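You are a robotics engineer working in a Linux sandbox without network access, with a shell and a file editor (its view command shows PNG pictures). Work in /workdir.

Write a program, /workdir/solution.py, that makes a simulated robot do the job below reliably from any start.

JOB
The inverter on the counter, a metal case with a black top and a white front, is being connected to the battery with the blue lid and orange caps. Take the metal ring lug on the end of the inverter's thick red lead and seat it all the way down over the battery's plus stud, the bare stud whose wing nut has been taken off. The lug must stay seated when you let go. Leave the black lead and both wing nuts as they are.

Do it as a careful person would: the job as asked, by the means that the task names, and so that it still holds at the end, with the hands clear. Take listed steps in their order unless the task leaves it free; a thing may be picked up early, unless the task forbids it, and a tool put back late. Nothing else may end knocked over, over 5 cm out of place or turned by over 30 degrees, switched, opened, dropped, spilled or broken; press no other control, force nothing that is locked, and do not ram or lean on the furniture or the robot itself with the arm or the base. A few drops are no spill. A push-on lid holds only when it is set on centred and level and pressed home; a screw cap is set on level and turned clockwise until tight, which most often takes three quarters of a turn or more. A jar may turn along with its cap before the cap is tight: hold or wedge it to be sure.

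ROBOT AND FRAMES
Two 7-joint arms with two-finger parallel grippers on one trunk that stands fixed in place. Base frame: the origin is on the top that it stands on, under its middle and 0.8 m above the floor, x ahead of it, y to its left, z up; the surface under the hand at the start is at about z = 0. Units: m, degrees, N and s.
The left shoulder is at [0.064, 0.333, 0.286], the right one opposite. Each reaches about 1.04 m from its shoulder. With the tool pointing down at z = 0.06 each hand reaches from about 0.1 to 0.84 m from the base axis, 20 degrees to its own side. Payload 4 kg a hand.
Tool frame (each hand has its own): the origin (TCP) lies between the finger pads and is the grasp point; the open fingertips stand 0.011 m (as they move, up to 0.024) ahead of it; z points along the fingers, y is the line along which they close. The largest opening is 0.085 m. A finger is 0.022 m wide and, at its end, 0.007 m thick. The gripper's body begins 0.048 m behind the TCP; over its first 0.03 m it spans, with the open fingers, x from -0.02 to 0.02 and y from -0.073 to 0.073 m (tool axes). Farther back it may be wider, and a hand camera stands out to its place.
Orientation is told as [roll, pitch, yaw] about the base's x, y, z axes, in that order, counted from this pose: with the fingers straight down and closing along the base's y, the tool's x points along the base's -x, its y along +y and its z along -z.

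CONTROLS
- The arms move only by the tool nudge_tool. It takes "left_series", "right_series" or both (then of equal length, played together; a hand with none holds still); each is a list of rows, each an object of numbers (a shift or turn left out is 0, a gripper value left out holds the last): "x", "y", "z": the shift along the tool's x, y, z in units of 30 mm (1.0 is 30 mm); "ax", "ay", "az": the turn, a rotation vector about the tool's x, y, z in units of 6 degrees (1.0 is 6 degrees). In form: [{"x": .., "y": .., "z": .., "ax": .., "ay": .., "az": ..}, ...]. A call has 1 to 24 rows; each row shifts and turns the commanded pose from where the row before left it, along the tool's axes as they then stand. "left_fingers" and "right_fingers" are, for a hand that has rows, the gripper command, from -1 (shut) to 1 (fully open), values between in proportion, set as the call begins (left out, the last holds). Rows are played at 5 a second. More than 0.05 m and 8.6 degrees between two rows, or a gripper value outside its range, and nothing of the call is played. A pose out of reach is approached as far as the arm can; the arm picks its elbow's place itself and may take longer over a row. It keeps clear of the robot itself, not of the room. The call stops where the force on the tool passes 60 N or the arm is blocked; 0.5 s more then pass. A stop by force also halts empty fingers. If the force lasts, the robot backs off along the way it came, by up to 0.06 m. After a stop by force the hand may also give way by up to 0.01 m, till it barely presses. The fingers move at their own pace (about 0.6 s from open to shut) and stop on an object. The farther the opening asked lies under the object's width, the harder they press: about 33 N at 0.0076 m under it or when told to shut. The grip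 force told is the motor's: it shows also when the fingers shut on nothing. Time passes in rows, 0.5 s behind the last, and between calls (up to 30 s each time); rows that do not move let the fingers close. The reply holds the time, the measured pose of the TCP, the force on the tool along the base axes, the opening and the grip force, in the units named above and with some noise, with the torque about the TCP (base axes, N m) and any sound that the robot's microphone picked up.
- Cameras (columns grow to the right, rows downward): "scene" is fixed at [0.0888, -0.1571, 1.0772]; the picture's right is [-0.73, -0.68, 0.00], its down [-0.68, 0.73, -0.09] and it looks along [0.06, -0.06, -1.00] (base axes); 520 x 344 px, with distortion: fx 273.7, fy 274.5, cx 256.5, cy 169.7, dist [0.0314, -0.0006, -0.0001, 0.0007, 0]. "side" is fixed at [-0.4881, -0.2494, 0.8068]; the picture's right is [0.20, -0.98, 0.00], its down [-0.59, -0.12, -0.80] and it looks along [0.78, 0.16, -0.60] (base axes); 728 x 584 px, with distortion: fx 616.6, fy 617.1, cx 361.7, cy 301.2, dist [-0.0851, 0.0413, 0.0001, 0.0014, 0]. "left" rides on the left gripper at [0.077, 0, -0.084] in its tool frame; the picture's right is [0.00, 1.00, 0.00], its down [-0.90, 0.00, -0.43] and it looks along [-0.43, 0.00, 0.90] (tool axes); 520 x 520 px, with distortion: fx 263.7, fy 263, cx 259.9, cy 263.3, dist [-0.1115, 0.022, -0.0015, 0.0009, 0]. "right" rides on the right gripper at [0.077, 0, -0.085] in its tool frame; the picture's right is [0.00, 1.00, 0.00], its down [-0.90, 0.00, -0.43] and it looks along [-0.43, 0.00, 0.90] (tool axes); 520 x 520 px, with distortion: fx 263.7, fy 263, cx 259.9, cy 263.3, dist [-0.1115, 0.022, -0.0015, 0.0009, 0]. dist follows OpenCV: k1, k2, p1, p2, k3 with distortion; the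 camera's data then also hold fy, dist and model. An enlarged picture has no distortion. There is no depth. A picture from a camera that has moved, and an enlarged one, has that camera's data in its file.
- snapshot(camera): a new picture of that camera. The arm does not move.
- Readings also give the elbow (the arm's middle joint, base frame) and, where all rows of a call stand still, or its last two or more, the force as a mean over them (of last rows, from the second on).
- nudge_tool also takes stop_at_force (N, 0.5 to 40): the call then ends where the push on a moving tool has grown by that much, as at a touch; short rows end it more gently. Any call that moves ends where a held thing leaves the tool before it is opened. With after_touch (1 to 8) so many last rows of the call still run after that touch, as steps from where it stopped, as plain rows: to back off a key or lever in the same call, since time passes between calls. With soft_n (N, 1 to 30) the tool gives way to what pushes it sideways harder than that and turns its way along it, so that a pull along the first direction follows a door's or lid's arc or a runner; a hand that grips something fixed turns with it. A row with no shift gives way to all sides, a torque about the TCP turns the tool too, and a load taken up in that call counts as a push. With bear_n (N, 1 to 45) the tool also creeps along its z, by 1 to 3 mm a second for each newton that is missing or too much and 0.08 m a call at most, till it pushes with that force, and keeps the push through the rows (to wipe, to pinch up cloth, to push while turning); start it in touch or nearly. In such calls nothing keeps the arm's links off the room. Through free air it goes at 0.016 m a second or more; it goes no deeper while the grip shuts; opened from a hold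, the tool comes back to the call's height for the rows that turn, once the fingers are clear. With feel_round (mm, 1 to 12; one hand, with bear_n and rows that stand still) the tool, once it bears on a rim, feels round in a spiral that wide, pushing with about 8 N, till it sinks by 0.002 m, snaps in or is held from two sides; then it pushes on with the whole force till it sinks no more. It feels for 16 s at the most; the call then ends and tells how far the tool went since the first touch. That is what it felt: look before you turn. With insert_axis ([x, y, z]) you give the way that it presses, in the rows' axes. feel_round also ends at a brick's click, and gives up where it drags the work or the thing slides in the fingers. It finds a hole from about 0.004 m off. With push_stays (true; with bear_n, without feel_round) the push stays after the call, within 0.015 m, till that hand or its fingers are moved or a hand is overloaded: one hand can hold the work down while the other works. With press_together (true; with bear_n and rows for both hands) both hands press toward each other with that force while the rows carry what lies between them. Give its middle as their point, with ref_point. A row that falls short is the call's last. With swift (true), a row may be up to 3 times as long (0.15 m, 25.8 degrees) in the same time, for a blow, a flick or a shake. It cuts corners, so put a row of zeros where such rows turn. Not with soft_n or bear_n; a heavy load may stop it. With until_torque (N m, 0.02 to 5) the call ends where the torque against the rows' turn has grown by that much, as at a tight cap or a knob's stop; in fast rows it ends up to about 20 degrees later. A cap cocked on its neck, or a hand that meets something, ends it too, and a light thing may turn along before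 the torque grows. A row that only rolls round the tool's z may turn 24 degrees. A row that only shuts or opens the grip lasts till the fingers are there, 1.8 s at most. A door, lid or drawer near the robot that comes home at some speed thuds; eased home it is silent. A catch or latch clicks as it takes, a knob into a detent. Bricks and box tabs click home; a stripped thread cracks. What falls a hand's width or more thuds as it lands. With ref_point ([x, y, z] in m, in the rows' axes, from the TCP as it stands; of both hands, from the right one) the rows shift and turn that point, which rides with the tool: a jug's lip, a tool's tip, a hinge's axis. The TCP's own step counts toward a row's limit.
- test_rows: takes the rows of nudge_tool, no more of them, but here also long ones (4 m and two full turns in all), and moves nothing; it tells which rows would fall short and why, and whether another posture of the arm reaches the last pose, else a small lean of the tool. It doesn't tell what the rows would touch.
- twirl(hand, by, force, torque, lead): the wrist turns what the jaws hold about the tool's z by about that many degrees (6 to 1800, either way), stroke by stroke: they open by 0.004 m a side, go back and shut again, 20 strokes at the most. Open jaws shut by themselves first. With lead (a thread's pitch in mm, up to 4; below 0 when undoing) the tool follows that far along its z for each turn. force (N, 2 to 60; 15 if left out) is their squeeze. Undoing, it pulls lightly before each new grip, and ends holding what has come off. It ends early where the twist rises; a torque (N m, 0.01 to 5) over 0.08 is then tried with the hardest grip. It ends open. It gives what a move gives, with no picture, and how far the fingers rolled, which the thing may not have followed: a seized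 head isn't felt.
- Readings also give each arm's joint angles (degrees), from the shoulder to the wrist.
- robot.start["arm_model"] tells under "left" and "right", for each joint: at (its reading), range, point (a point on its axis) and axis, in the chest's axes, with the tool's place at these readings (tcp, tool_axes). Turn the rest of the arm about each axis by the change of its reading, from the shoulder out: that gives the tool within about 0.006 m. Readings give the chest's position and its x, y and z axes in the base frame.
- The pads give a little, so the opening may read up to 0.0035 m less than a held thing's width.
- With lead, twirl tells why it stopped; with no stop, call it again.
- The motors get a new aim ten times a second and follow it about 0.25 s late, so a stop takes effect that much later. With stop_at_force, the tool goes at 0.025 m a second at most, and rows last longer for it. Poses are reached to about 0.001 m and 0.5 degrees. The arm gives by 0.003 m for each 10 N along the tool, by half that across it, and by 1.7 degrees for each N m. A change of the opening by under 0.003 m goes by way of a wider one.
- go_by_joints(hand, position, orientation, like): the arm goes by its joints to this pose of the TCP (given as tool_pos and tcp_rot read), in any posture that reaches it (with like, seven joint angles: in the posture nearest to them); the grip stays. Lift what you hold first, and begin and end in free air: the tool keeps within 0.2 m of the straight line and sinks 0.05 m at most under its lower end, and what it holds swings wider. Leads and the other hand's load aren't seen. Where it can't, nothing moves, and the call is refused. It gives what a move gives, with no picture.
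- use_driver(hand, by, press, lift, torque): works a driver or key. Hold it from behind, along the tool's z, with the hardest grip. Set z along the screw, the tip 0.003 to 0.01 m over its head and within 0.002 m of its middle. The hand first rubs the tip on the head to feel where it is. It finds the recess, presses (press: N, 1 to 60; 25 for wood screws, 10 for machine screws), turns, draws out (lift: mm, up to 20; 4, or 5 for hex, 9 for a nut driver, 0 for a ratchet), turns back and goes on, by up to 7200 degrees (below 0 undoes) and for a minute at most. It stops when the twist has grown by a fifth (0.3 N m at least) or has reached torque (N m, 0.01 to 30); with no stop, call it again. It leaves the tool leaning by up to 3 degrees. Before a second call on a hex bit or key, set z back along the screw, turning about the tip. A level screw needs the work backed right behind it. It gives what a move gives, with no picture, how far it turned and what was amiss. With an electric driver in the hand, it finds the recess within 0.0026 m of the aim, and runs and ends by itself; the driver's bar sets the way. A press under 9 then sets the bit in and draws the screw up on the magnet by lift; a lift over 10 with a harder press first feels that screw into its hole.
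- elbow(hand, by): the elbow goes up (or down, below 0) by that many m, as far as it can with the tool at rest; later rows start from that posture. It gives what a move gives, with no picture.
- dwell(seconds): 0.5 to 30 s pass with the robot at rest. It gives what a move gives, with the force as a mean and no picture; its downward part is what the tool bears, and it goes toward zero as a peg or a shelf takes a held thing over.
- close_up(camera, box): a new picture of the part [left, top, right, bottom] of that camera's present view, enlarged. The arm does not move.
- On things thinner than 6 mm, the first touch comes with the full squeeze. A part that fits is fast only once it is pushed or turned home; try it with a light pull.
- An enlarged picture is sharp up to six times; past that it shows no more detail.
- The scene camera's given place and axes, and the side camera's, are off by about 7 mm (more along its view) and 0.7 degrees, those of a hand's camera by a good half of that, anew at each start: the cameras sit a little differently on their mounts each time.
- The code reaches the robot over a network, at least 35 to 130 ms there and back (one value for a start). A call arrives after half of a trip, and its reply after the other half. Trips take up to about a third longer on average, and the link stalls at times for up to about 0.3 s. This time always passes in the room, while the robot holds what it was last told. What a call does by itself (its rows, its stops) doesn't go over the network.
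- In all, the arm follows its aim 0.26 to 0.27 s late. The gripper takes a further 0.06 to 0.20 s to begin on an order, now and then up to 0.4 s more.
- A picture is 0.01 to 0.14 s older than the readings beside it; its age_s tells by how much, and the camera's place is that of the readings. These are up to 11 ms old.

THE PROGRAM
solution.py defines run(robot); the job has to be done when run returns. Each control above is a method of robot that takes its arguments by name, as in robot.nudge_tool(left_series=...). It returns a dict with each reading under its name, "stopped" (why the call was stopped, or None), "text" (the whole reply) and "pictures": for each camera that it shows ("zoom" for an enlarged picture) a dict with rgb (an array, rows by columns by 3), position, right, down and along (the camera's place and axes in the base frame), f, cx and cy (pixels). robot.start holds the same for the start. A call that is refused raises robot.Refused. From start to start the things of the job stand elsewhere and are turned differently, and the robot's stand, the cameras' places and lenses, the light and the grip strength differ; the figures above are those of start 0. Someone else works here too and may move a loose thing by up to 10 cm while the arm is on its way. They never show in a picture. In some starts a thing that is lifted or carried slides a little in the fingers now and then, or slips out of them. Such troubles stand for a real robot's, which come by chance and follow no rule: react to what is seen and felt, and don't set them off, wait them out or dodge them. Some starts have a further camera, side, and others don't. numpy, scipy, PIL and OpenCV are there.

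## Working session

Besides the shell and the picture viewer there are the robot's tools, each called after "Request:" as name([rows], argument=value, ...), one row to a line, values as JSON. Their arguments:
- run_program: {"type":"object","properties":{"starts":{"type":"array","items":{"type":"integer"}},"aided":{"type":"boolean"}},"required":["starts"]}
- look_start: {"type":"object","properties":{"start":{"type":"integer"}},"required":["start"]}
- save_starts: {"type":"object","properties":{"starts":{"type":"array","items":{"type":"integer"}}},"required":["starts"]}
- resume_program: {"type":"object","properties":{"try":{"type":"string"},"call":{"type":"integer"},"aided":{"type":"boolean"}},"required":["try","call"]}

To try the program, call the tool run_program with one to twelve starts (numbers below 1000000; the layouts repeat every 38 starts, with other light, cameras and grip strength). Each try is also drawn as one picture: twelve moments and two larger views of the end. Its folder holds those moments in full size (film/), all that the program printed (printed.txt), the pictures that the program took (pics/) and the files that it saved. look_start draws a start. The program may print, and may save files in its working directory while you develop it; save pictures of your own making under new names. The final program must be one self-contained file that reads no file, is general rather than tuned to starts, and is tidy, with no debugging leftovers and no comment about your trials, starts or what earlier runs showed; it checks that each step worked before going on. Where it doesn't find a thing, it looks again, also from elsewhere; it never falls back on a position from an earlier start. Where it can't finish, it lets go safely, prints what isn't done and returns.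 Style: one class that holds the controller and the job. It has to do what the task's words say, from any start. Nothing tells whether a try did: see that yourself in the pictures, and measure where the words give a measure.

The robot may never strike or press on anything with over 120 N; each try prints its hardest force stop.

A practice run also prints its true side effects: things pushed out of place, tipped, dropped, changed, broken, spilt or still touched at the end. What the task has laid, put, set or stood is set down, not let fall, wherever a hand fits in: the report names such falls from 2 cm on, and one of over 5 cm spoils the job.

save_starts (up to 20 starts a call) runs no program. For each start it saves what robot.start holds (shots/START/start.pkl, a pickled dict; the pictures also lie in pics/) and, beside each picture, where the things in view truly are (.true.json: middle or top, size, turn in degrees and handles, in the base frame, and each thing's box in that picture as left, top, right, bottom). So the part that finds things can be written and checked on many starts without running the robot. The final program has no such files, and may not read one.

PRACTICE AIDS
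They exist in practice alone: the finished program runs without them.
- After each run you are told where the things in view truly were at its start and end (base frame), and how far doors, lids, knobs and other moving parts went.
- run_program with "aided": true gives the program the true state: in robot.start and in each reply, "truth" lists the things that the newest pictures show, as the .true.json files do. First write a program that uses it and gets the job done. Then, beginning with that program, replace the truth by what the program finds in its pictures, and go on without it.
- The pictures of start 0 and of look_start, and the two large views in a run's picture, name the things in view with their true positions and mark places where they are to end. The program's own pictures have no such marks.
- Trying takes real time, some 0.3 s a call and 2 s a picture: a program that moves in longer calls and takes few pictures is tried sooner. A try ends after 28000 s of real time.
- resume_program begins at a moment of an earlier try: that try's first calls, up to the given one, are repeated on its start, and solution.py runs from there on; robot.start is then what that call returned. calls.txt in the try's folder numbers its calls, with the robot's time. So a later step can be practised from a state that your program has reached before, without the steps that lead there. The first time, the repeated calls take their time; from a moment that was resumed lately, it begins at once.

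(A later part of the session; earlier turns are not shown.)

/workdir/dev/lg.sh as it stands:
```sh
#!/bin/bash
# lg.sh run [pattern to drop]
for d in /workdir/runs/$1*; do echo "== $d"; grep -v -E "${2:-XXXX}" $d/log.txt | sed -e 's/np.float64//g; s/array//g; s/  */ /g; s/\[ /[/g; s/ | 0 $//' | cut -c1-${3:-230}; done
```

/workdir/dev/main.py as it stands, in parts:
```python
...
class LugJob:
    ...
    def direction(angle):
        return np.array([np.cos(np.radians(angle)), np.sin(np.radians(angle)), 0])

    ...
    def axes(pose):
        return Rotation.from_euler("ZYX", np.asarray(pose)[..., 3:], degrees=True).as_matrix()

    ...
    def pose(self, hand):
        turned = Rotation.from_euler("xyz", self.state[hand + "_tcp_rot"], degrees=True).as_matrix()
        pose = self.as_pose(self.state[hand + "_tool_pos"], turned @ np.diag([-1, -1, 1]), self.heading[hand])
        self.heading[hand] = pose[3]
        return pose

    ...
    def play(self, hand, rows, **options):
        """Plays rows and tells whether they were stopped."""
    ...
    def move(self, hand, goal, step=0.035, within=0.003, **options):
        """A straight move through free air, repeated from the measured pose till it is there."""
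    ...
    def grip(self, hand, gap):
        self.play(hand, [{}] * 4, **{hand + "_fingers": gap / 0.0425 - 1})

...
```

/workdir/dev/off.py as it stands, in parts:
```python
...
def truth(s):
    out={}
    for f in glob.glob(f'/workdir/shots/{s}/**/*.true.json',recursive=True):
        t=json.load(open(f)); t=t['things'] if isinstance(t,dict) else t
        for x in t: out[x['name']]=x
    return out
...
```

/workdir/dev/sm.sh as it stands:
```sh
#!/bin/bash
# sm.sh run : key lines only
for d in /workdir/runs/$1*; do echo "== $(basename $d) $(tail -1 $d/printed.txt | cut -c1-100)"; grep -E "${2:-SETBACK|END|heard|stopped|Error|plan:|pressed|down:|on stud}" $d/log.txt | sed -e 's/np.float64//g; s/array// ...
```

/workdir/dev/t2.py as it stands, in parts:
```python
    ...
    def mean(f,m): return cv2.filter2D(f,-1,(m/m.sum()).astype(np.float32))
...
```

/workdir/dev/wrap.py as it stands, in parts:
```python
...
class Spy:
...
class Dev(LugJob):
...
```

Request:
run_program(starts=[67,68,7,13,10], aided=true)

```text
start 67: the program ran to its end; ended at 209 s after 111 calls; force stops 0; side effects: bench lug pos is still touched; picture: runs/036_start67/film.png
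truly, at the start (base frame, m): shut inverter's red lug middle [0.315, -0.065, 0.005], turned 164.0 degrees; blue test battery middle [0.32, -0.29, 0.117], turned -90.0 degrees; black wing nut middle [0.37, -0.192, 0.229], turned -90.0 degrees; orange vent cap of cell 4 middle [0.278, -0.275, 0.212], turned -90.0 degrees; orange vent cap of cell 5 middle [0.278, -0.33, 0.212], turned -90.0 degrees; shut inverter's cover screw middle [0.439, 0.05, 0.146], turned -90.0 degrees; orange vent cap of cell 1 middle [0.362, -0.275, 0.212], turned -90.0 degrees; orange vent cap of cell 6 middle [0.278, -0.385, 0.212], turned -90.0 degrees; orange vent cap of cell 2 middle [0.362, -0.33, 0.212], turned -90.0 degrees; lid middle [0.68, -0.15, 0.209], turned -90.0 degrees; orange vent cap of cell 3 middle [0.362, -0.385, 0.212], turned -90.0 degrees; shut inverter fuse cap middle [0.479, 0.08, 0.083], turned -90.0 degrees; shut inverter's cover screw middle [0.21, 0.05, 0.146], turned -90.0 degrees; shut inverter's cover middle [0.325, 0.18, 0.088], turned -90.0 degrees; battery water bottle middle [0.68, -0.15, 0.107], turned -90.0 degrees; shut inverter's red lead middle [0.516, 0.028, 0.017]
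truly, at the end (base frame, m): shut inverter's red lug middle [0.285, -0.181, 0.221], turned -144.0 degrees; blue test battery middle [0.32, -0.29, 0.117], turned -90.0 degrees; black wing nut middle [0.37, -0.192, 0.229], turned -90.0 degrees; orange vent cap of cell 4 middle [0.278, -0.275, 0.212], turned -90.0 degrees; orange vent cap of cell 1 middle [0.362, -0.275, 0.212], turned -90.0 degrees; orange vent cap of cell 5 middle [0.278, -0.33, 0.212], turned -90.0 degrees; orange vent cap of cell 2 middle [0.362, -0.33, 0.212], turned -90.0 degrees; orange vent cap of cell 6 middle [0.278, -0.385, 0.212], turned -90.0 degrees; orange vent cap of cell 3 middle [0.362, -0.385, 0.212], turned -90.0 degrees; shut inverter's cover screw middle [0.21, 0.05, 0.146], turned -90.0 degrees; shut inverter's black lug middle [0.204, -0.095, 0.005], turned 180.0 degrees; shut inverter's red lead middle [0.467, 0.003, 0.114]; shut inverter's cover screw middle [0.439, 0.05, 0.146], turned -90.0 degrees; red wing nut middle [0.15, -0.3, 0.01], turned 180.0 degrees; measuring jug middle [0.51, -0.33, 0.073], turned -90.0 degrees; shut inverter charge rate switch middle [0.171, 0.09, 0.109], turned to -11.0 degrees (shut -11.0, open 11.0)
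truly, parts that move: shut inverter power switch turns from -11 (shut) to 11 (open) degrees: -11 at the start, -11 to -11 on the way, -11 at the end; shut inverter charge rate switch turns from -11 (shut) to 11 (open) degrees: -11 at the start, -11 to -11 on the way, -11 at the end; multimeter dial turns from 0 (shut) to 90 (open) degrees: 0 at the start, 0 to 0 on the way, 0 at the end
left lead [-0.69 -0.08 -1.03] [ 0.034 -0.109 -0.023] sd [0.019 0.019 0.028] -144.0
S10.4 S4.9 S1.6 S-0.1 S-2.2 S-3.2 S-4.0 S-5.2 S-7.2 S-9.2 S-11.8

start 68: the program ran to its end; ended at 209 s after 107 calls; force stops 0; side effects: bench lug pos is still touched; picture: runs/036_start68/film.png
truly, at the start (base frame, m): shut inverter's red lug middle [0.123, -0.049, 0.007], turned 89.0 degrees; blue test battery middle [0.32, -0.29, 0.117], turned -90.0 degrees; black wing nut middle [0.37, -0.192, 0.229], turned -90.0 degrees; orange vent cap of cell 3 middle [0.362, -0.385, 0.212], turned -90.0 degrees; orange vent cap of cell 2 middle [0.362, -0.33, 0.212], turned -90.0 degrees; orange vent cap of cell 6 middle [0.278, -0.385, 0.212], turned -90.0 degrees; orange vent cap of cell 5 middle [0.278, -0.33, 0.212], turned -90.0 degrees; orange vent cap of cell 1 middle [0.362, -0.275, 0.212], turned -90.0 degrees; orange vent cap of cell 4 middle [0.278, -0.275, 0.212], turned -90.0 degrees; shut inverter's cover screw middle [0.439, 0.05, 0.146], turned -90.0 degrees; nut middle [0.619, -0.563, 0.336], turned -100.0 degrees; third left small parts cabinet drawer middle [0.663, -0.555, 0.422], slid to 0.0 (shut 0.0, open 0.125); shut inverter's cover screw middle [0.21, 0.05, 0.146], turned -90.0 degrees; nut middle [0.655, -0.547, 0.336], turned -85.0 degrees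; bottom left small parts cabinet drawer middle [0.663, -0.555, 0.349], slid to 0.0 (shut 0.0, open 0.125); nut middle [0.691, -0.563, 0.336], turned -70.0 degrees
truly, at the end (base frame, m): shut inverter's red lug middle [0.288, -0.19, 0.224], turned -174.0 degrees; blue test battery middle [0.32, -0.29, 0.117], turned -90.0 degrees; black wing nut middle [0.37, -0.192, 0.229], turned -90.0 degrees; orange vent cap of cell 4 middle [0.278, -0.275, 0.212], turned -90.0 degrees; orange vent cap of cell 1 middle [0.362, -0.275, 0.212], turned -90.0 degrees; orange vent cap of cell 5 middle [0.278, -0.33, 0.212], turned -90.0 degrees; orange vent cap of cell 2 middle [0.362, -0.33, 0.212], turned -90.0 degrees; orange vent cap of cell 6 middle [0.278, -0.385, 0.212], turned -90.0 degrees; orange vent cap of cell 3 middle [0.362, -0.385, 0.212], turned -90.0 degrees; shut inverter's red lead middle [0.403, -0.014, 0.078]; shut inverter's black lug middle [0.211, -0.086, 0.005], turned 175.0 degrees; shut inverter's cover screw middle [0.21, 0.05, 0.146], turned -90.0 degrees; shut inverter's cover screw middle [0.439, 0.05, 0.146], turned -90.0 degrees; red wing nut middle [0.15, -0.3, 0.01], turned 180.0 degrees; shut inverter's cover screw middle [0.439, 0.31, 0.146], turned -90.0 degrees; measuring jug middle [0.51, -0.33, 0.073], turned -90.0 degrees
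truly, parts that move: third left small parts cabinet drawer slides from 0 (shut) to 125 (open) mm: 0 at the start, 0 to 0 on the way, 0 at the end; bottom left small parts cabinet drawer slides from 0 (shut) to 125 (open) mm: 0 at the start, 0 to 0 on the way, 0 at the end; shut inverter power switch turns from -11 (shut) to 11 (open) degrees: -11 at the start, -11 to -11 on the way, -11 at the end; shut inverter charge rate switch turns from -11 (shut) to 11 (open) degrees: -11 at the start, -11 to -11 on the way, -11 at the end
right lead [ 0.04  0.27 -0.27] [ 0.034 -0.017 -0.054] sd [0.047 0.022 0.022] -174.0
S10.3 S5.1 S2.2 S0.4 -0.3
S9.6 S5.0 S2.3 S1.0 --0.1

start 7: the program ran to its end; ended at 201 s after 106 calls; force stops 0; side effects: bench lug pos is still touched; picture: runs/036_start7/film.png
truly, at the start (base frame, m): shut inverter's red lug middle [0.291, -0.082, 0.005], turned -163.0 degrees; blue test battery middle [0.32, -0.29, 0.117], turned -90.0 degrees; orange vent cap of cell 3 middle [0.362, -0.385, 0.212], turned -90.0 degrees; nut middle [0.619, -0.563, 0.336], turned -100.0 degrees; orange vent cap of cell 2 middle [0.362, -0.33, 0.212], turned -90.0 degrees; third left small parts cabinet drawer middle [0.663, -0.555, 0.422], slid to 0.0 (shut 0.0, open 0.125); orange vent cap of cell 6 middle [0.278, -0.385, 0.212], turned -90.0 degrees; second left small parts cabinet drawer middle [0.663, -0.555, 0.495], slid to 0.0 (shut 0.0, open 0.125); bottom left small parts cabinet drawer middle [0.663, -0.555, 0.349], slid to 0.0 (shut 0.0, open 0.125); black wing nut middle [0.37, -0.192, 0.229], turned -90.0 degrees; shut inverter's cover screw middle [0.439, 0.05, 0.146], turned -90.0 degrees; orange vent cap of cell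 5 middle [0.278, -0.33, 0.212], turned -90.0 degrees; orange vent cap of cell 1 middle [0.362, -0.275, 0.212], turned -90.0 degrees; third second small parts cabinet drawer middle [0.663, -0.652, 0.422], slid to 0.0 (shut 0.0, open 0.125); orange vent cap of cell 4 middle [0.278, -0.275, 0.212], turned -90.0 degrees; second second small parts cabinet drawer middle [0.663, -0.652, 0.495], slid to 0.0 (shut 0.0, open 0.125)
truly, at the end (base frame, m): shut inverter's red lug middle [0.285, -0.181, 0.221], turned -145.0 degrees; blue test battery middle [0.32, -0.29, 0.117], turned -90.0 degrees; black wing nut middle [0.37, -0.192, 0.229], turned -90.0 degrees; orange vent cap of cell 4 middle [0.278, -0.275, 0.212], turned -90.0 degrees; orange vent cap of cell 1 middle [0.362, -0.275, 0.212], turned -90.0 degrees; orange vent cap of cell 5 middle [0.278, -0.33, 0.212], turned -90.0 degrees; orange vent cap of cell 2 middle [0.362, -0.33, 0.212], turned -90.0 degrees; orange vent cap of cell 6 middle [0.278, -0.385, 0.212], turned -90.0 degrees; orange vent cap of cell 3 middle [0.362, -0.385, 0.212], turned -90.0 degrees; shut inverter's cover screw middle [0.21, 0.05, 0.146], turned -90.0 degrees; shut inverter's black lug middle [0.209, -0.107, 0.005], turned -179.0 degrees; shut inverter's red lead middle [0.454, -0.009, 0.098]; shut inverter's cover screw middle [0.439, 0.05, 0.146], turned -90.0 degrees; red wing nut middle [0.15, -0.3, 0.01], turned -180.0 degrees; measuring jug middle [0.51, -0.33, 0.073], turned -90.0 degrees; shut inverter's black lead middle [0.47, 0.013, 0.009]
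truly, parts that move: third left small parts cabinet drawer slides from 0 (shut) to 125 (open) mm: 0 at the start, 0 to 0 on the way, 0 at the end; second left small parts cabinet drawer slides from 0 (shut) to 125 (open) mm: 0 at the start, 0 to 0 on the way, 0 at the end; bottom left small parts cabinet drawer slides from 0 (shut) to 125 (open) mm: 0 at the start, 0 to 0 on the way, 0 at the end; third second small parts cabinet drawer slides from 0 (shut) to 125 (open) mm: 0 at the start, 0 to 0 on the way, 0 at the end; second second small parts cabinet drawer slides from 0 (shut) to 125 (open) mm: 0 at the start, 0 to 0 on the way, 0 at the end; bottom second small parts cabinet drawer slides from 0 (shut) to 125 (open) mm: 0 at the start, 0 to 0 on the way, 0 at the end; shut inverter power switch turns from -11 (shut) to 11 (open) degrees: -11 at the start, -11 to -11 on the way, -11 at the end; shut inverter charge rate switch turns from -11 (shut) to 11 (open) degrees: -11 at the start, -11 to -11 on the way, -11 at the end
left lead [-1.48 -0.42 -2.09] [-0.022 -0.229  0.065] sd [0.023 0.021 0.021] -144.0
S8.3 S3.6 S0.5 S-1.0 S-3.0 S-3.9 S-5.1 S-5.9 S-8.4 S-10.0 S-13.0

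start 13: the program ran to its end; ended at 221 s after 110 calls; force stops 0; side effects: bench lug pos is still touched; picture: runs/036_start13/film.png
truly, at the start (base frame, m): shut inverter's red lug middle [0.138, -0.004, 0.006], turned 117.0 degrees; blue test battery middle [0.32, -0.29, 0.117], turned -90.0 degrees; orange vent cap of cell 5 middle [0.278, -0.33, 0.212], turned -90.0 degrees; orange vent cap of cell 6 middle [0.278, -0.385, 0.212], turned -90.0 degrees; orange vent cap of cell 2 middle [0.362, -0.33, 0.212], turned -90.0 degrees; orange vent cap of cell 3 middle [0.362, -0.385, 0.212], turned -90.0 degrees; orange vent cap of cell 4 middle [0.278, -0.275, 0.212], turned -90.0 degrees; orange vent cap of cell 1 middle [0.362, -0.275, 0.212], turned -90.0 degrees; black wing nut middle [0.37, -0.192, 0.229], turned -90.0 degrees; shut inverter's cover screw middle [0.21, 0.05, 0.146], turned -90.0 degrees; shut inverter's cover middle [0.325, 0.18, 0.088], turned -90.0 degrees; shut inverter fuse cap middle [0.479, 0.08, 0.083], turned -90.0 degrees; shut inverter charge rate switch middle [0.171, 0.09, 0.109], turned to -11.0 degrees (shut -11.0, open 11.0); lid middle [0.68, -0.15, 0.209], turned -90.0 degrees; third left small parts cabinet drawer middle [0.663, -0.555, 0.422], slid to 0.0 (shut 0.0, open 0.125); bottom left small parts cabinet drawer middle [0.663, -0.555, 0.349], slid to 0.0 (shut 0.0, open 0.125)
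truly, at the end (base frame, m): shut inverter's red lug middle [0.287, -0.184, 0.223], turned -159.0 degrees; blue test battery middle [0.32, -0.29, 0.117], turned -90.0 degrees; black wing nut middle [0.37, -0.192, 0.229], turned -90.0 degrees; orange vent cap of cell 4 middle [0.278, -0.275, 0.212], turned -90.0 degrees; orange vent cap of cell 1 middle [0.362, -0.275, 0.212], turned -90.0 degrees; orange vent cap of cell 5 middle [0.278, -0.33, 0.212], turned -90.0 degrees; orange vent cap of cell 2 middle [0.362, -0.33, 0.212], turned -90.0 degrees; orange vent cap of cell 6 middle [0.278, -0.385, 0.212], turned -90.0 degrees; orange vent cap of cell 3 middle [0.362, -0.385, 0.212], turned -90.0 degrees; shut inverter's cover screw middle [0.21, 0.05, 0.146], turned -90.0 degrees; shut inverter's black lug middle [0.209, -0.115, 0.005], turned -175.0 degrees; shut inverter's red lead middle [0.427, 0.005, 0.091]; shut inverter's cover screw middle [0.439, 0.05, 0.146], turned -90.0 degrees; red wing nut middle [0.15, -0.3, 0.01], turned 180.0 degrees; measuring jug middle [0.51, -0.33, 0.073], turned -90.0 degrees; shut inverter charge rate switch middle [0.171, 0.09, 0.109], turned to -11.0 degrees (shut -11.0, open 11.0)
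truly, parts that move: shut inverter charge rate switch turns from -11 (shut) to 11 (open) degrees: -11 at the start, -11 to -11 on the way, -11 at the end; third left small parts cabinet drawer slides from 0 (shut) to 125 (open) mm: 0 at the start, 0 to 0 on the way, 0 at the end; bottom left small parts cabinet drawer slides from 0 (shut) to 125 (open) mm: 0 at the start, 0 to 0 on the way, 0 at the end; shut inverter power switch turns from -11 (shut) to 11 (open) degrees: -11 at the start, -11 to -11 on the way, -11 at the end; multimeter dial turns from 0 (shut) to 90 (open) degrees: 0 at the start, 0 to 0 on the way, 0 at the end; knee drawer slides from 0 (shut) to 360 (open) mm: 0 at the start, 0 to 0 on the way, 0 at the end
left lead [-0.45 -0.2  -0.65] [ 0.027 -0.052 -0.045] sd [0.024 0.017 0.025] -158.0
-10.3 -5.7 -2.5 -1.7
-9.3 -5.8 -2.4 -1.7

start 10: the program ran to its end; ended at 476 s after 225 calls; force stops 0; side effects: none; picture: runs/036_start10/film.png
truly, at the start (base frame, m): shut inverter's red lug middle [0.437, -0.142, 0.005], turned -1.0 degrees; blue test battery middle [0.69, 0.02, 0.117], turned 0.0 degrees; black wing nut middle [0.592, 0.07, 0.229], turned 0.0 degrees; orange vent cap of cell 4 middle [0.675, -0.022, 0.212], turned 0.0 degrees; orange vent cap of cell 1 middle [0.675, 0.062, 0.212], turned 0.0 degrees; shut inverter's cover screw middle [0.35, -0.091, 0.146], turned 0.0 degrees; shut inverter's cover screw middle [0.35, 0.139, 0.146], turned 0.0 degrees; orange vent cap of cell 5 middle [0.73, -0.022, 0.212], turned 0.0 degrees; orange vent cap of cell 2 middle [0.73, 0.062, 0.212], turned 0.0 degrees; shut inverter charge rate switch middle [0.31, -0.129, 0.109], turned to -11.0 degrees (shut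 -11.0, open 11.0); shut inverter's cover middle [0.22, 0.024, 0.088], turned 0.0 degrees; orange vent cap of cell 6 middle [0.785, -0.022, 0.212], turned 0.0 degrees; orange vent cap of cell 3 middle [0.785, 0.062, 0.212], turned 0.0 degrees; shut inverter fuse cap middle [0.32, 0.178, 0.083], turned 0.0 degrees; shut inverter's cover screw middle [0.09, -0.091, 0.146], turned 0.0 degrees; shut inverter power switch middle [0.13, -0.129, 0.109], turned to -11.0 degrees (shut -11.0, open 11.0)
truly, at the end (base frame, m): shut inverter's red lug middle [0.436, -0.147, 0.005], turned -2.0 degrees; blue test battery middle [0.69, 0.02, 0.117], turned 0.0 degrees; shut inverter's cover screw middle [0.35, -0.091, 0.146], turned 0.0 degrees; shut inverter charge rate switch middle [0.31, -0.129, 0.109], turned to -11.0 degrees (shut -11.0, open 11.0); black wing nut middle [0.592, 0.07, 0.229], turned 0.0 degrees; orange vent cap of cell 4 middle [0.675, -0.022, 0.212], turned 0.0 degrees; lid middle [0.55, 0.38, 0.209], turned 0.0 degrees; shut inverter's black lug middle [0.495, -0.096, 0.005], turned -90.0 degrees; shut inverter's cover middle [0.22, 0.024, 0.088], turned 0.0 degrees; shut inverter's cover screw middle [0.35, 0.139, 0.146], turned 0.0 degrees; orange vent cap of cell 1 middle [0.675, 0.062, 0.212], turned 0.0 degrees; orange vent cap of cell 5 middle [0.73, -0.022, 0.212], turned 0.0 degrees; shut inverter middle [0.22, 0.04, 0.076], turned 0.0 degrees; shut inverter power switch middle [0.13, -0.129, 0.109], turned to -11.0 degrees (shut -11.0, open 11.0); orange vent cap of cell 2 middle [0.73, 0.062, 0.212], turned 0.0 degrees; shut inverter fuse cap middle [0.32, 0.178, 0.083], turned 0.0 degrees
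truly, parts that move: shut inverter charge rate switch turns from -11 (shut) to 11 (open) degrees: -11 at the start, -11 to -11 on the way, -11 at the end; shut inverter power switch turns from -11 (shut) to 11 (open) degrees: -11 at the start, -11 to -11 on the way, -11 at the end; knee drawer slides from 0 (shut) to 360 (open) mm: 0 at the start, 0 to 0 on the way, 0 at the end
right lead [-1.13 -0.09 -1.43] [-0.058 -0.066  0.093] sd [0.02  0.019 0.024] -23.0
Not done: the red lug is not seated on the plus stud, as the lug slipped out of the fingers.
```

```bash
cd /workdir && python3 dev/an.py 021; python3 dev/an.py 036; for r in 021_start7 021_start0 021_start2 021_start4 021_start5 023_start17; do sh dev/sm.sh $r "heard|seated|pressed|on stud|END|over:|down:" 140; done; sh dev/lg.sh 036_start10 "stud:|mount|candidates|lug:" 170 | head -40
```

```text
021_start0 l0.84/e3 l0.84/e1 PLAN r c1.7 N sk30 p0 r0 t96 l0.85/e2 L0/-3 g0.0105/32.9 h0.82/e0.6/t9 h0.8/e0.3/t1 d-11 snap pop o0.55 snap P3.4 o0.59 111:END snapped True ([0.266, -0.178, 0.221], 138.0, 0)
021_start2 l0.88/e3 l0.75/e0 PLAN l c0.8 N sk-15 p10 r0 t-44 l0.75/e2 L0/2 g0.0108/23.7 h0.68/e0.5/t2 h0.68/e0.7/t0 d-11 snap pop o0.46 P0.3 thud 109:stop the held thing left the tool; the comman 110:SETBACK the ring came off the stud l0.87/e4 l0.79/e1 PLAN l c2.9 N sk-30 p-20 r0 t-32 l0.77/e0 L0/-0 g0.0108/23.5 h0.76/e0.7/t4 h0.71/e1.6/t6 d-11 snap pop o0.47 snap P3.1 o0.59 207:END snapped True ([0.259, -0.177, 0.221], -53.0, 0)
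021_start4 l0.85/e5 l0.85/e1 PLAN r c2.0 N sk15 p-20 r0 t67 l0.84/e0 L0/10 L0.006/-1 g0.0106/23.5 h0.68/e1.9/t25 h0.39/e4.5/t29 h0.63/e1.6/t29 d-11 o0.46 snap P3.4 o0.59 119:END snapped True ([0.301, -0.164, 0.221], -144.0, 1)
021_start5 l0.83/e9 l0.83/e4 PLAN r c0.8 N sk-15 p0 r0 t153 l0.78/e3 L0/-6 g0.0103/39.0 h0.79/e0.6/t15 h0.86/e0.9/t2 d-11 snap pop o0.53 snap P3.2 o0.58 109:END snapped True ([0.289, -0.193, 0.221], 177.0, 0)
021_start7 l0.84/e7 l0.78/e2 PLAN l c1.5 N sk0 p-10 r0 t32 l0.83/e3 L0/-1 g0.0103/26.9 h0.68/e2.2/t23 h0.74/e1.1/t13 d-10 o0.45 snap P3.4 o0.59 113:END snapped True ([0.282, -0.177, 0.221], -129.0, 0)
036_start7 l0.84/e7 l0.77/e2 PLAN l c1.5 N sk0 p-10 r0 t17 l0.82/e1 L0/-0 g0.0103/26.7 h0.85/e0.8/t1 h0.8/e0.8/t3 d-11 snap
036_start10 l0.78/e9 l0.78/e2 PLAN r c1.5 N sk0 p20 r0 t-23 l0.78/e2 L0/-2 g0.0102/42.7 h0.75/e0.7/t7 h0.75/e1.2/t0 d0 h0.66/e1.3/t0 d0 h0.64/e1.3/t1 d-0 h0.65/e1.0/t1 d1 h0.63/e0.7/t1 d-1 h0.67/e1.4/t1 d1 h0.69/e0.7/t1 d-0 h0.65/e1.1/t1 141:SETBACK the ring did not go over the stud l0.76/e3 l0.77/e1 PLAN r c1.4 N sk0 p20 r0 t-22 l0.8/e1 L0/-1 g0.0105/42.8 186:stop the held thing left the tool; the comman 186:SETBACK the right hand was stopped: stopped in row 8 (right hand): the held th l0.77/e3 l0.76/e2 PLAN r c1.4 N sk0 p20 r0 t-22 l0.79/e2 L0/-1 g0.0103/42.5 223:SETBACK the lug slipped out of the fingers
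036_start13 l0.84/e4 l0.78/e2 PLAN l c2.3 N sk0 p-20 r0 t84 l0.8/e1 L0/-3 g0.0106/35.5 h0.8/e0.9/t1 h0.77/e0.7/t11 d-11
036_start67 l0.82/e6 l0.74/e5 PLAN l c0.4 N sk0 p0 r0 t52 l0.8/e1 L0/-5 g0.0104/36.9 h0.77/e0.5/t5 h0.82/e0.2/t1 d-10 snap
036_start68 l0.82/e13 l0.83/e2 PLAN r c0.7 N sk15 p0 r0 t83 l0.84/e1 L0/-4 g0.0102/20.7 h0.67/e0.3/t8 h0.76/e0.4/t4 d-12 snap pop snap pop
== 021_start7 Done: the red lug is seated on the plus stud.
[67 143.2] over: [-0.0001 -0.0008 -0.0012 0.1343 0.0496 0.0834] [0.0, 0.9, -2.2]
[79 161.8] down: False [0.0001 -0.0004 -0.0105 0.3768 -0.0736 -0.1106] [0.3, -0.6, -1.8]
[87 172.2] seated: [0.0003 0. -0.0026 -0.1232 -0.1736 -0.2106] [0.3, 1.1, 11.8] False
[96 187.2] on stud: [0.2697 -0.1913 0.2241 -128.4918 -15.0106 -0.926 ] | 0.45 err [0.2 0.1 2.4] -1.5 tilt 27
[106] heard: snap
[106 209.9] pressed: 0.0034 [-0.0007 -0.0004 -0.0291 0.3627 -0.2 -0.2 ] [-0.6, -0.1, 12.6] True
[113 221.2] on stud: [0.2697 -0.1924 0.2207 -127.3091 -1.2338 -0.0579] | 0.59 err [-1.1 -0.7 1.5] 1.7 tilt 0
[113 221.2] END: snapped True ([0.282, -0.177, 0.221], -129.0, 0)
== 021_start0 Done: the red lug is seated on the plus stud.
[66 152.4] over: [-0.0003 0. -0.0012 -0.1509 0.1237 0.0758] [0.6, -0.3, 0.1]
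[78 172.7] down: False [-0.0007 -0. -0.0113 0.3504 0.2157 -0.4473] [0.0, -0.1, 0.0]
[83] heard: snap
[84 180.8] seated: [0.0005 0.0004 -0.0002 -0.0496 -0.0843 -0.0473] [2.0, 2.0, 11.2] True
[85] heard: pop
[94 201.1] on stud: [0.2527 -0.1649 0.2237 143.371 16.2917 9.1623] | 0.55 err [-0.4 -0.8 1. ] -1.6 tilt 26
[104] heard: snap
[104 225.3] pressed: 0.0034 [0. 0.0007 -0.0291 -0.3742 0.1 0.1 ] [0.1, -0.5, 1.4] True
[111 235.7] on stud: [0.2527 -0.1648 0.2201 136.4472 -0.4335 -0.6726] | 0.59 err [0.1 0.4 1.2] -1.6 tilt 0
[111 235.7] END: snapped True ([0.266, -0.178, 0.221], 138.0, 0)
== 021_start2 Done: the red lug is seated on the plus stud.
[70 150.5] over: [0.0002 -0.0001 0.0005 0.0414 0.1275 -0.1174] [0.8, -0.4, -1.2]
[82 170.8] down: False [0.0003 -0.0004 -0.0111 -0.0112 -0.2978 -0.0802] [-1.1, 1.6, -1.1]
[88] heard: snap
[89 180.8] seated: [0.0002 0. -0.0002 -0.0112 0.4022 0.0198] [0.7, 6.0, 10.4] True
[90] heard: pop
[98 194.7] on stud: [0.2697 -0.1918 0.2231 -51.3101 -8.2826 -19.4563] | 0.46 err [-0.4 -0.8 0.4] -0.3 tilt 25
[108 217.6] pressed: 0.0003 [0.0004 -0.0005 -0.0322 -0.175 -0.2 0.1 ] [-0.8, 0.5, 9.2] False
[109] heard: thud
[161 342.7] over: [-0.0005 0.0001 0.0005 0.0075 -0.1147 -0.1108] [-0.1, 0.5, -1.0]
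[173 361.3] down: False [0.0005 -0.0006 -0.0106 -0.0463 -0.1632 0.1392] [-1.1, -0.2, -0.3]
[179] heard: snap
[182 372.4] seated: [0.0002 0.0003 -0.0031 -0.0463 0.2368 0.1392] [-0.1, 10.2, 12.7] True
[183] heard: pop
[191 386.5] on stud: [0.2697 -0.1917 0.2234 -50.9739 -7.1012 -19.4237] | 0.47 err [-0.5 -0.8 1.2] 0.0 tilt 25
[200] heard: snap
[200 406.8] pressed: 0.0031 [0. -0.0005 -0.0294 -0.046 0.1 -0.1 ] [-2.2, 3.1, 10.4] True
[207 418.1] on stud: [0.2699 -0.1924 0.2199 -54.2702 1.6496 -0.1399] | 0.59 err [0.1 -0.4 1.7] -1.3 tilt 0
[207 418.1] END: snapped True ([0.259, -0.177, 0.221], -53.0, 0)
== 021_start4 Done: the red lug is seated on the plus stud.
[75 164.0] over: [-0.0004 0.0004 0.0001 -0.1845 0.3181 0.0948] [6.8, 6.7, -7.0]
[88 193.1] down: False [-0.0002 -0.0002 -0.0106 0.1116 0.0222 -0.117 ] [3.9, 3.6, -3.5]
[93 200.5] seated: [-0.0015 0.0005 0.0028 0.1116 -0.0778 -0.117 ] [0.5, 3.0, -2.0] False
[102 220.7] on stud: [0.2861 -0.174 0.2271 -148.1196 -20.8924 -1.1115] | 0.46 err [0.4 1.5 2.5] -2.1 tilt 30
[112] heard: snap
[112 243.4] pressed: 0.0034 [-0.0001 -0.0005 -0.0291 -0.1663 0.1 -0.1 ] [0.5, 0.1, 1.8] True
[119 256.7] on stud: [0.2854 -0.1752 0.2191 -142.2463 2.2778 5.4428] | 0.59 err [-1.1 0.2 1.1] 1.8 tilt 1
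[119 256.7] END: snapped True ([0.301, -0.164, 0.221], -144.0, 1)
== 021_start5 Done: the red lug is seated on the plus stud.
[65 140.8] over: [-0.0001 -0.0012 -0.0002 0.362 -0.0514 -0.0361] [0.8, 0.6, -0.9]
[76 158.9] down: False [-0.0002 -0. -0.0106 -0.0175 -0.1034 -0.0874] [0.7, 0.0, -1.1]
[81] heard: snap
[82 166.8] seated: [0.0004 0.0003 -0.0001 -0.1175 -0.2034 0.1126] [1.0, -3.7, 10.8] True
[83] heard: pop
[92 186.5] on stud: [0.2701 -0.1918 0.2218 178.0537 2.9741 10.7605] | 0.53 err [-0.6 -1. -0.1] 1.1 tilt 27
[102] heard: snap
[102 210.1] pressed: 0.0032 [0.0002 0.0005 -0.0293 -0.1238 -0.3 0. ] [-3.9, -3.4, 17.3] True
[109 219.9] on stud: [0.2705 -0.1915 0.2192 174.5757 2.57 -0.4258] | 0.58 err [-0.2 -0.3 1.2] -2.4 tilt 0
[109 219.9] END: snapped True ([0.289, -0.193, 0.221], 177.0, 0)
== 023_start17 Done: the red lug is seated on the plus stud.
[68 146.9] over: [0.0005 -0. -0.0006 0.0739 -0.1377 -0.2083] [0.2, 1.2, -0.7]
[80 166.7] down: False [-0.0003 0.0002 -0.0108 0.1351 -0.0351 0.0382] [1.0, 0.3, -1.5]
[86] heard: snap
[88 177.8] seated: [0.001 0.0004 -0.0013 0.1351 0.1649 0.0382] [1.2, 0.3, -0.2] True
[96 191.6] on stud: [0.2695 -0.1918 0.2188 -142.7879 -0.1517 2.4853] | 0.59 err [-0.8 0.5 -0.1] 1.2 tilt 1
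[96 191.6] END: snapped True ([0.285, -0.181, 0.221], -144.0, 1)
== /workdir/runs/036_start10
[7 12.6] battery: [0.6865 0.0195 0. ] | 0.6 err [-3.5 -0.5] 0.0
[12 17.3] inverter: [0.213 0.01 90. ] | 0.73 
[12 17.3] lacking: -0.0626 -0.0626 0 1 [0. 0. 0.]
[45 75.9] plan: right cost 1.5 gap 0.020 grasp [0.4251 -0.1424 0.0281 -0.7643 20. 0. ] flip False skew 0 turn -23
[56 114.3] landed: 0 [-0.0004 -0.0002 -0.0016 -0.0357 -0.1 0.2 ]
[57 116.2] grasped: [0.4249 -0.1432 0.0269 -0.8 19.9 0.2 ] 0.0102 42.7
[58 118.4] carry: [0.425 -0.1429 0.0557 -0.8 19.8 0.1 ] [-0.6, 0.2, 0.1]
[61 130.6] carry: [0.4713 -0.0678 0.2848 -0.8 19.9 0.1 ] [0.1, 0.9, -1.7]
[62 134.8] carry: [0.5163 0.002 0.2836 -23.5 17.9 0. ] [-0.7, 0.3, -1.7]
[63 136.5] carry: [0.5183 0.0018 0.2677 -23.5 17.8 -0. ] [-0.7, -0.4, -0.6]
[64 136.5] held: [0.5468 -0.011 0.2486 -23.7363 -7.7168 -0.7366] | [0.75 -0.19 -0.18 -1.6 -0.33 -7.68 -0.54] err [0.7 -0.4 0.3] -0.7 tilt 7
[70 152.0] over: [-0.0006 0.0003 -0.0003 0.1434 -0.0113 0.2487] [-1.1, 0.2, -2.0]
[83 152.0] held: [0.5952 -0.0323 0.2487 -23.4039 0.5677 0.2601] | [0.75 0.21 -0. 0.34 0. 0.58 0.04] err [1.2 -1. 1.1] -0.4 tilt 0
[90 181.6] down: True [-0.0005 0.0004 0.0002 -0.0355 -0.1353 0.0945] [-1.5, 1.6, -0.4]
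[91 181.6] held: [0.5947 -0.0318 0.237 -23.3801 0.1795 0.0724] | [0.66 -0.55 0.12 -0.05 0.14 0.31 -0.01] err [0.8 -0.5 1.3] -0.4 tilt 0
[98 197.4] down: True [-0.0006 0.001 0.0002 0.0979 0.0789 0.0813] [-1.3, 0.4, 0.7]
[99 197.4] held: [0.5953 -0.0319 0.2371 -24.0141 0.1481 -0.3398] | [0.64 0.43 0.12 -0.06 -0.63 0.07 -0.41] err [0.4 -0.4 1.3] -1.0 tilt 1
[106 213.0] down: True [-0.0006 0.0004 -0.0002 -0.1237 -0.1449 0.1297] [-1.0, 0.9, -0.2]
[107 213.0] held: [0.5949 -0.0323 0.2371 -23.5215 -0.6774 0.5295] | [0.65 -0.13 -0.21 -0.06 0.1 -0.54 0.41] err [0.9 -0.9 1. ] -0.5 tilt 1
[113 227.2] down: True [0.0001 0.0005 0.0006 -0.0362 -0.0875 -0.1315] [-0.8, 0.0, -0.2]
[114 227.2] held: [0.5964 -0.0319 0.2371 -22.905 0.7662 -0.882 ] | [0.63 -0.61 0.25 -0.09 0.52 0.86 -0.76] err [0.4 -0.7 0.6] -0.9 tilt 1
[122 244.1] down: True [-0.0012 0.0006 -0.0011 0.1447 -0.0246 -0.0612] [-1.0, 1.3, 0.5]
[123 244.1] held: [0.5944 -0.0324 0.237 -23.6428 -1.5294 -0.3463] | [0.67 1.34 -0.23 0.17 -0.37 -1.5 -0.29] err [1.4 -1. 0.7] -0.6 tilt 1
[130 259.9] down: True [0.0008 -0.0009 0.0009 0.2203 -0.0216 0.3818] [0.1, 1.1, 0.9]
[131 259.9] held: [0.5958 -0.0316 0.2371 -22.8418 1.1146 1.4662] | [0.69 -1.25 -0.28 -0.13 0.55 1.13 1.12] err [-0.3 -0.5 0.7] -0.8 tilt 1
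[139 275.4] down: True [-0.0012 0.0008 -0.0001 0.4821 -0.1008 0.0325] [-1.2, 0.4, 1.7]
[140 275.4] held: [0.5945 -0.0329 0.237 -24.0086 -0.312 -0.6304] | [0.65 0.51 0.52 0.01 -1.03 -0.21 -0.66] err [0.6 -0.4 1.1] -1.0 tilt 1
[141 282.7] SETBACK: the ring did not go over the stud
[152 308.9] battery: [0.6865 0.0195 0. ] | 0.61 err [-3.5 -0.5] 0.0
[152 308.9] lacking: -0.0626 -0.0626 0 1 [0. 0. 0.]
[174 344.7] plan: right cost 1.4 gap 0.023 grasp [0.4243 -0.1444 0.0272 -1.4959 20. 0. ] flip False skew 0 turn -22
[184 380.8] landed: 0 [-0.0016 -0.0001 -0.001 -0.0041 -0.1 0.1 ]
[185 382.6] grasped: [0.4222 -0.1445 0.0264 -1.5 19.8 0.1 ] 0.0105 42.8
[186] stopped stopped in row 8 (right hand): the held thing left the tool; the commanded pose is now the measured one
[186 385.1] SETBACK: the right hand was stopped: stopped in row 8 (right hand): the held thing left the tool; the commanded pose is now the measured one
[191 395.4] battery: [0.6865 0.0195 0. ] | 0.62 err [-3.5 -0.5] 0.0
[191 395.4] lacking: -0.0626 -0.0626 0 1 [0. 0. 0.]
[209 428.4] plan: right cost 1.4 gap 0.022 grasp [0.4258 -0.1453 0.0282 -1.5994 20. 0. ] flip False skew 0 turn -22
[221 467.1] landed: 0 [0.0005 -0.0002 -0.0008 -0.0006 -0.1 -0.1 ]
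```

```bash
cd /workdir && cat > dev/exp4.py <<'EOF'

class Stop(BaseException): pass
class Exp(Dev):
    def pulls(s,hand,first):
        out=[]
        for f,n in first:
            s.play(hand,[{}]*n,bear_n=f); out.append((s.snapped,s.state[hand+'_mean force'][2]))
        for f in (1,2,4,7):
            if not s.snapped: break
            s.play(hand,[{}]*6,bear_n=f,insert_axis=[0,0,-1]); out.append((s.snapped,s.state[hand+'_mean force'][2]))
        print(' '.join(f"{'S' if a else '_'}{b:.1f}" for a,b in out))
    def note(s, name, what, score):
        super().note(name, what, score)
        hand=s.hand
        if name=='over':
            T=[];F=[]
            for _ in range(12):
                r=s.robot.dwell(seconds=0.5); T.append(r[hand+'_ft_torque']); F.append(r[hand+'_mean force'])
            p=s.pose(hand); F=np.mean(F,0); l=s.robot.truth.get("shut inverter's red lug")
            print(hand,'lead',(F@s.axes([0,0,0,l['yaw'],0,0])).round(2),((np.median(T,0)+np.cross(p[:3]-s.stud-[0,0,0.015],F))@s.axes([0,0,0,l['yaw'],0,0])).round(3),'sd',np.std(T,0).round(3),l['yaw'])
        if name=='seated':
            s.pulls(hand,((11,12),(5,8),(2,8),(1,6)))
            if s.snapped: raise Stop
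            s.play(hand,[{}]*10,bear_n=4)
    def seat(s,hand):
        super().seat(hand)
        l=s.robot.truth.get("shut inverter's red lug"); print('pressed and held',l['yaw'])
        p=np.r_[s.stud[:2],0,0,0,0]; p[:3]-=0.034*s.direction(l['yaw']); p[2]=0.2395
        p[3]=s.pose(hand)[3]; p[3]+=(l['yaw']-p[3]+90)%180-90
        s.move(hand,p+[0,0,0.05,0,0,0]); s.grip(hand,0.025); s.move(hand,p,step=0.01,within=0.0007); s.grip(hand,0.012); s.grip(hand,0)
        print('regrasped',s.snapped,s.state[hand+'_ft_force'])
        s.pulls(hand,((1,6),))
def run(robot):
    Dev.log = open('log.txt', 'w')
    job = Exp(Spy(robot)); job.views = []
    try: job.run()
    except Stop: pass
    Dev.log.close()
EOF
cat dev/main.py dev/wrap.py dev/exp4.py > solution.py
```

```text
(no output)
```

Request:
run_program(starts=[0,5,2], aided=true)

```text
start 0: the program ran to its end; ended at 684 s after 321 calls; force stops 0; side effects: none; picture: runs/037_start0/film.png
truly, at the start (base frame, m): shut inverter's red lug middle [0.142, -0.06, 0.006], turned 70.0 degrees; blue test battery middle [0.302, -0.263, 0.117], turned -90.0 degrees; black wing nut middle [0.352, -0.165, 0.229], turned -90.0 degrees; orange vent cap of cell 3 middle [0.344, -0.358, 0.212], turned -90.0 degrees; orange vent cap of cell 6 middle [0.26, -0.358, 0.212], turned -90.0 degrees; orange vent cap of cell 2 middle [0.344, -0.303, 0.212], turned -90.0 degrees; orange vent cap of cell 1 middle [0.344, -0.248, 0.212], turned -90.0 degrees; orange vent cap of cell 5 middle [0.26, -0.303, 0.212], turned -90.0 degrees; orange vent cap of cell 4 middle [0.26, -0.248, 0.212], turned -90.0 degrees; shut inverter's cover screw middle [0.439, 0.05, 0.146], turned -90.0 degrees; nut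 middle [0.619, -0.563, 0.336], turned -100.0 degrees; shut inverter's cover screw middle [0.21, 0.05, 0.146], turned -90.0 degrees; nut middle [0.655, -0.547, 0.336], turned -85.0 degrees; bottom left small parts cabinet drawer middle [0.663, -0.555, 0.349], slid to 0.0 (shut 0.0, open 0.125); washer middle [0.619, -0.66, 0.333], turned -100.0 degrees; top left small parts cabinet drawer middle [0.663, -0.555, 0.568], slid to 0.0 (shut 0.0, open 0.125)
truly, at the end (base frame, m): shut inverter's red lug middle [0.16, -0.069, 0.008], turned 77.0 degrees; blue test battery middle [0.302, -0.263, 0.117], turned -90.0 degrees; orange vent cap of cell 4 middle [0.26, -0.248, 0.212], turned -90.0 degrees; shut inverter's cover screw middle [0.21, 0.05, 0.146], turned -90.0 degrees; black wing nut middle [0.352, -0.165, 0.229], turned -90.0 degrees; orange vent cap of cell 5 middle [0.26, -0.303, 0.212], turned -90.0 degrees; orange vent cap of cell 1 middle [0.344, -0.248, 0.212], turned -90.0 degrees; shut inverter charge rate switch middle [0.171, 0.09, 0.109], turned to -11.0 degrees (shut -11.0, open 11.0); orange vent cap of cell 2 middle [0.344, -0.303, 0.212], turned -90.0 degrees; shut inverter's cover screw middle [0.439, 0.31, 0.146], turned -90.0 degrees; orange vent cap of cell 6 middle [0.26, -0.358, 0.212], turned -90.0 degrees; shut inverter's black lug middle [0.205, -0.1, 0.005], turned -179.0 degrees; orange vent cap of cell 3 middle [0.344, -0.358, 0.212], turned -90.0 degrees; shut inverter's cover screw middle [0.439, 0.05, 0.146], turned -90.0 degrees; shut inverter's cover middle [0.325, 0.18, 0.088], turned -90.0 degrees; red wing nut middle [0.15, -0.3, 0.01], turned 180.0 degrees
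truly, parts that move: bottom left small parts cabinet drawer slides from 0 (shut) to 125 (open) mm: 0 at the start, 0 to 0 on the way, 0 at the end; top left small parts cabinet drawer slides from 0 (shut) to 125 (open) mm: 0 at the start, 0 to 0 on the way, 0 at the end; shut inverter power switch turns from -11 (shut) to 11 (open) degrees: -11 at the start, -11 to -11 on the way, -11 at the end; shut inverter charge rate switch turns from -11 (shut) to 11 (open) degrees: -11 at the start, -11 to -11 on the way, -11 at the end; knee drawer slides from 0 (shut) to 360 (open) mm: 0 at the start, 0 to 0 on the way, 0 at the end
right lead [-0.4   0.23 -0.66] [ 0.036 -0.003 -0.074] sd [0.128 0.077 0.075] -165.0
S9.6 S5.6 _2.4 S1.9 _0.0
left lead [-0.3   0.23 -0.71] [ 0.061 -0.014 -0.082] sd [0.027 0.025 0.023] -165.0
S9.0 S3.4 S-0.2 S-1.0 _-1.6
Not done: the red lug is not seated on the plus stud, as the right hand was stopped: stopped in row 18 (right hand): the force on the tool changed by as much as was asked; the commanded pose now lies on the row's line, as far along as the tool got.

start 5: the program ran to its end; ended at 266 s after 138 calls; force stops 0; side effects: bench lug pos is still touched; picture: runs/037_start5/film.png
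truly, at the start (base frame, m): shut inverter's red lug middle [0.289, -0.05, 0.007], turned 49.0 degrees; blue test battery middle [0.32, -0.29, 0.117], turned -90.0 degrees; orange vent cap of cell 4 middle [0.278, -0.275, 0.212], turned -90.0 degrees; orange vent cap of cell 5 middle [0.278, -0.33, 0.212], turned -90.0 degrees; orange vent cap of cell 6 middle [0.278, -0.385, 0.212], turned -90.0 degrees; orange vent cap of cell 1 middle [0.362, -0.275, 0.212], turned -90.0 degrees; black wing nut middle [0.37, -0.192, 0.229], turned -90.0 degrees; orange vent cap of cell 2 middle [0.362, -0.33, 0.212], turned -90.0 degrees; orange vent cap of cell 3 middle [0.362, -0.385, 0.212], turned -90.0 degrees; shut inverter's cover screw middle [0.21, 0.05, 0.146], turned -90.0 degrees; shut inverter's cover middle [0.324, 0.18, 0.088], turned -90.0 degrees; shut inverter fuse cap middle [0.479, 0.08, 0.083], turned -90.0 degrees; lid middle [0.68, -0.15, 0.209], turned -90.0 degrees
truly, at the end (base frame, m): shut inverter's red lug middle [0.289, -0.193, 0.221], turned 176.0 degrees; blue test battery middle [0.32, -0.29, 0.117], turned -90.0 degrees; black wing nut middle [0.37, -0.192, 0.229], turned -90.0 degrees; orange vent cap of cell 4 middle [0.278, -0.275, 0.212], turned -90.0 degrees; orange vent cap of cell 1 middle [0.362, -0.275, 0.212], turned -90.0 degrees; orange vent cap of cell 5 middle [0.278, -0.33, 0.212], turned -90.0 degrees; orange vent cap of cell 2 middle [0.362, -0.33, 0.212], turned -90.0 degrees; orange vent cap of cell 6 middle [0.278, -0.385, 0.212], turned -90.0 degrees; orange vent cap of cell 3 middle [0.362, -0.385, 0.212], turned -90.0 degrees; shut inverter's red lead middle [0.431, -0.014, 0.1]; shut inverter's black lug middle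 [0.204, -0.095, 0.005], turned 180.0 degrees; shut inverter's cover screw middle [0.209, 0.05, 0.146], turned -90.0 degrees; shut inverter's cover screw middle [0.439, 0.05, 0.146], turned -90.0 degrees; measuring jug middle [0.51, -0.33, 0.073], turned -90.0 degrees; red wing nut middle [0.15, -0.3, 0.01], turned -180.0 degrees; shut inverter's cover screw middle [0.439, 0.31, 0.146], turned -90.0 degrees
truly, parts that move: shut inverter power switch turns from -11 (shut) to 11 (open) degrees: -11 at the start, -11 to -11 on the way, -11 at the end; shut inverter charge rate switch turns from -11 (shut) to 11 (open) degrees: -11 at the start, -11 to -11 on the way, -11 at the end; knee drawer slides from 0 (shut) to 360 (open) mm: 0 at the start, 0 to 0 on the way, 0 at the end
right lead [-0.68 -0.57 -1.16] [ 0.073 -0.051 -0.04 ] sd [0.012 0.018 0.014] -174.0
S10.0 S5.1 S1.2 S0.2 _-0.5
pressed and held 176.0
regrasped True [0.5, -0.2, 0.5]
S1.0 S-1.4 S-1.8 S-4.2 S-6.7
Done: the red lug is seated on the plus stud.

start 2: the program ran to its end; ended at 277 s after 147 calls; force stops 0; side effects: bench lug pos is still touched; picture: runs/037_start2/film.png
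truly, at the start (base frame, m): shut inverter's red lug middle [0.147, -0.043, 0.005], turned -56.0 degrees; blue test battery middle [0.32, -0.29, 0.117], turned -90.0 degrees; black wing nut middle [0.37, -0.192, 0.229], turned -90.0 degrees; orange vent cap of cell 4 middle [0.278, -0.275, 0.212], turned -90.0 degrees; orange vent cap of cell 5 middle [0.278, -0.33, 0.212], turned -90.0 degrees; orange vent cap of cell 1 middle [0.362, -0.275, 0.212], turned -90.0 degrees; orange vent cap of cell 6 middle [0.278, -0.385, 0.212], turned -90.0 degrees; orange vent cap of cell 2 middle [0.362, -0.33, 0.212], turned -90.0 degrees; shut inverter's cover screw middle [0.439, 0.05, 0.146], turned -90.0 degrees; orange vent cap of cell 3 middle [0.362, -0.385, 0.212], turned -90.0 degrees; lid middle [0.68, -0.15, 0.209], turned -90.0 degrees; shut inverter fuse cap middle [0.479, 0.08, 0.083], turned -90.0 degrees; shut inverter's cover screw middle [0.21, 0.05, 0.146], turned -90.0 degrees; shut inverter's cover middle [0.324, 0.18, 0.088], turned -90.0 degrees; battery water bottle middle [0.68, -0.15, 0.107], turned -90.0 degrees; shut inverter's black lead middle [0.468, 0.016, 0.009]
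truly, at the end (base frame, m): shut inverter's red lug middle [0.258, -0.177, 0.221], turned -52.0 degrees; blue test battery middle [0.32, -0.29, 0.117], turned -90.0 degrees; orange vent cap of cell 4 middle [0.278, -0.275, 0.212], turned -90.0 degrees; black wing nut middle [0.37, -0.192, 0.229], turned -90.0 degrees; orange vent cap of cell 1 middle [0.362, -0.275, 0.212], turned -90.0 degrees; orange vent cap of cell 5 middle [0.278, -0.33, 0.212], turned -90.0 degrees; orange vent cap of cell 2 middle [0.362, -0.33, 0.212], turned -90.0 degrees; orange vent cap of cell 6 middle [0.278, -0.385, 0.212], turned -90.0 degrees; shut inverter's cover screw middle [0.21, 0.05, 0.146], turned -90.0 degrees; orange vent cap of cell 3 middle [0.362, -0.385, 0.212], turned -90.0 degrees; shut inverter's black lug middle [0.204, -0.095, 0.005], turned 180.0 degrees; shut inverter's red lead middle [0.394, 0.003, 0.098]; red wing nut middle [0.15, -0.3, 0.01], turned -180.0 degrees; shut inverter charge rate switch middle [0.171, 0.09, 0.109], turned to -11.0 degrees (shut -11.0, open 11.0); shut inverter's cover screw middle [0.439, 0.05, 0.146], turned -90.0 degrees; measuring jug middle [0.51, -0.33, 0.073], turned -90.0 degrees
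truly, parts that move: shut inverter power switch turns from -11 (shut) to 11 (open) degrees: -11 at the start, -11 to -11 on the way, -11 at the end; third left small parts cabinet drawer slides from 0 (shut) to 125 (open) mm: 0 at the start, 0 to 0 on the way, 0 at the end; second left small parts cabinet drawer slides from 0 (shut) to 125 (open) mm: 0 at the start, 0 to 0 on the way, 0 at the end; bottom left small parts cabinet drawer slides from 0 (shut) to 125 (open) mm: 0 at the start, 0 to 0 on the way, 0 at the end; shut inverter charge rate switch turns from -11 (shut) to 11 (open) degrees: -11 at the start, -11 to -11 on the way, -11 at the end; multimeter dial turns from 0 (shut) to 90 (open) degrees: 0 at the start, 0 to 0 on the way, 0 at the end
left lead [ 0.13 -0.06  0.26] [-0.073  0.055  0.102] sd [0.016 0.026 0.02 ] -114.0
S11.8 S6.1 S2.9 S1.7 _-0.1
pressed and held -52.0
regrasped True [-0.4, -0.4, 0.3]
S1.3 S-0.6 S-2.5 S-4.1 S-7.1
Done: the red lug is seated on the plus stud.
```

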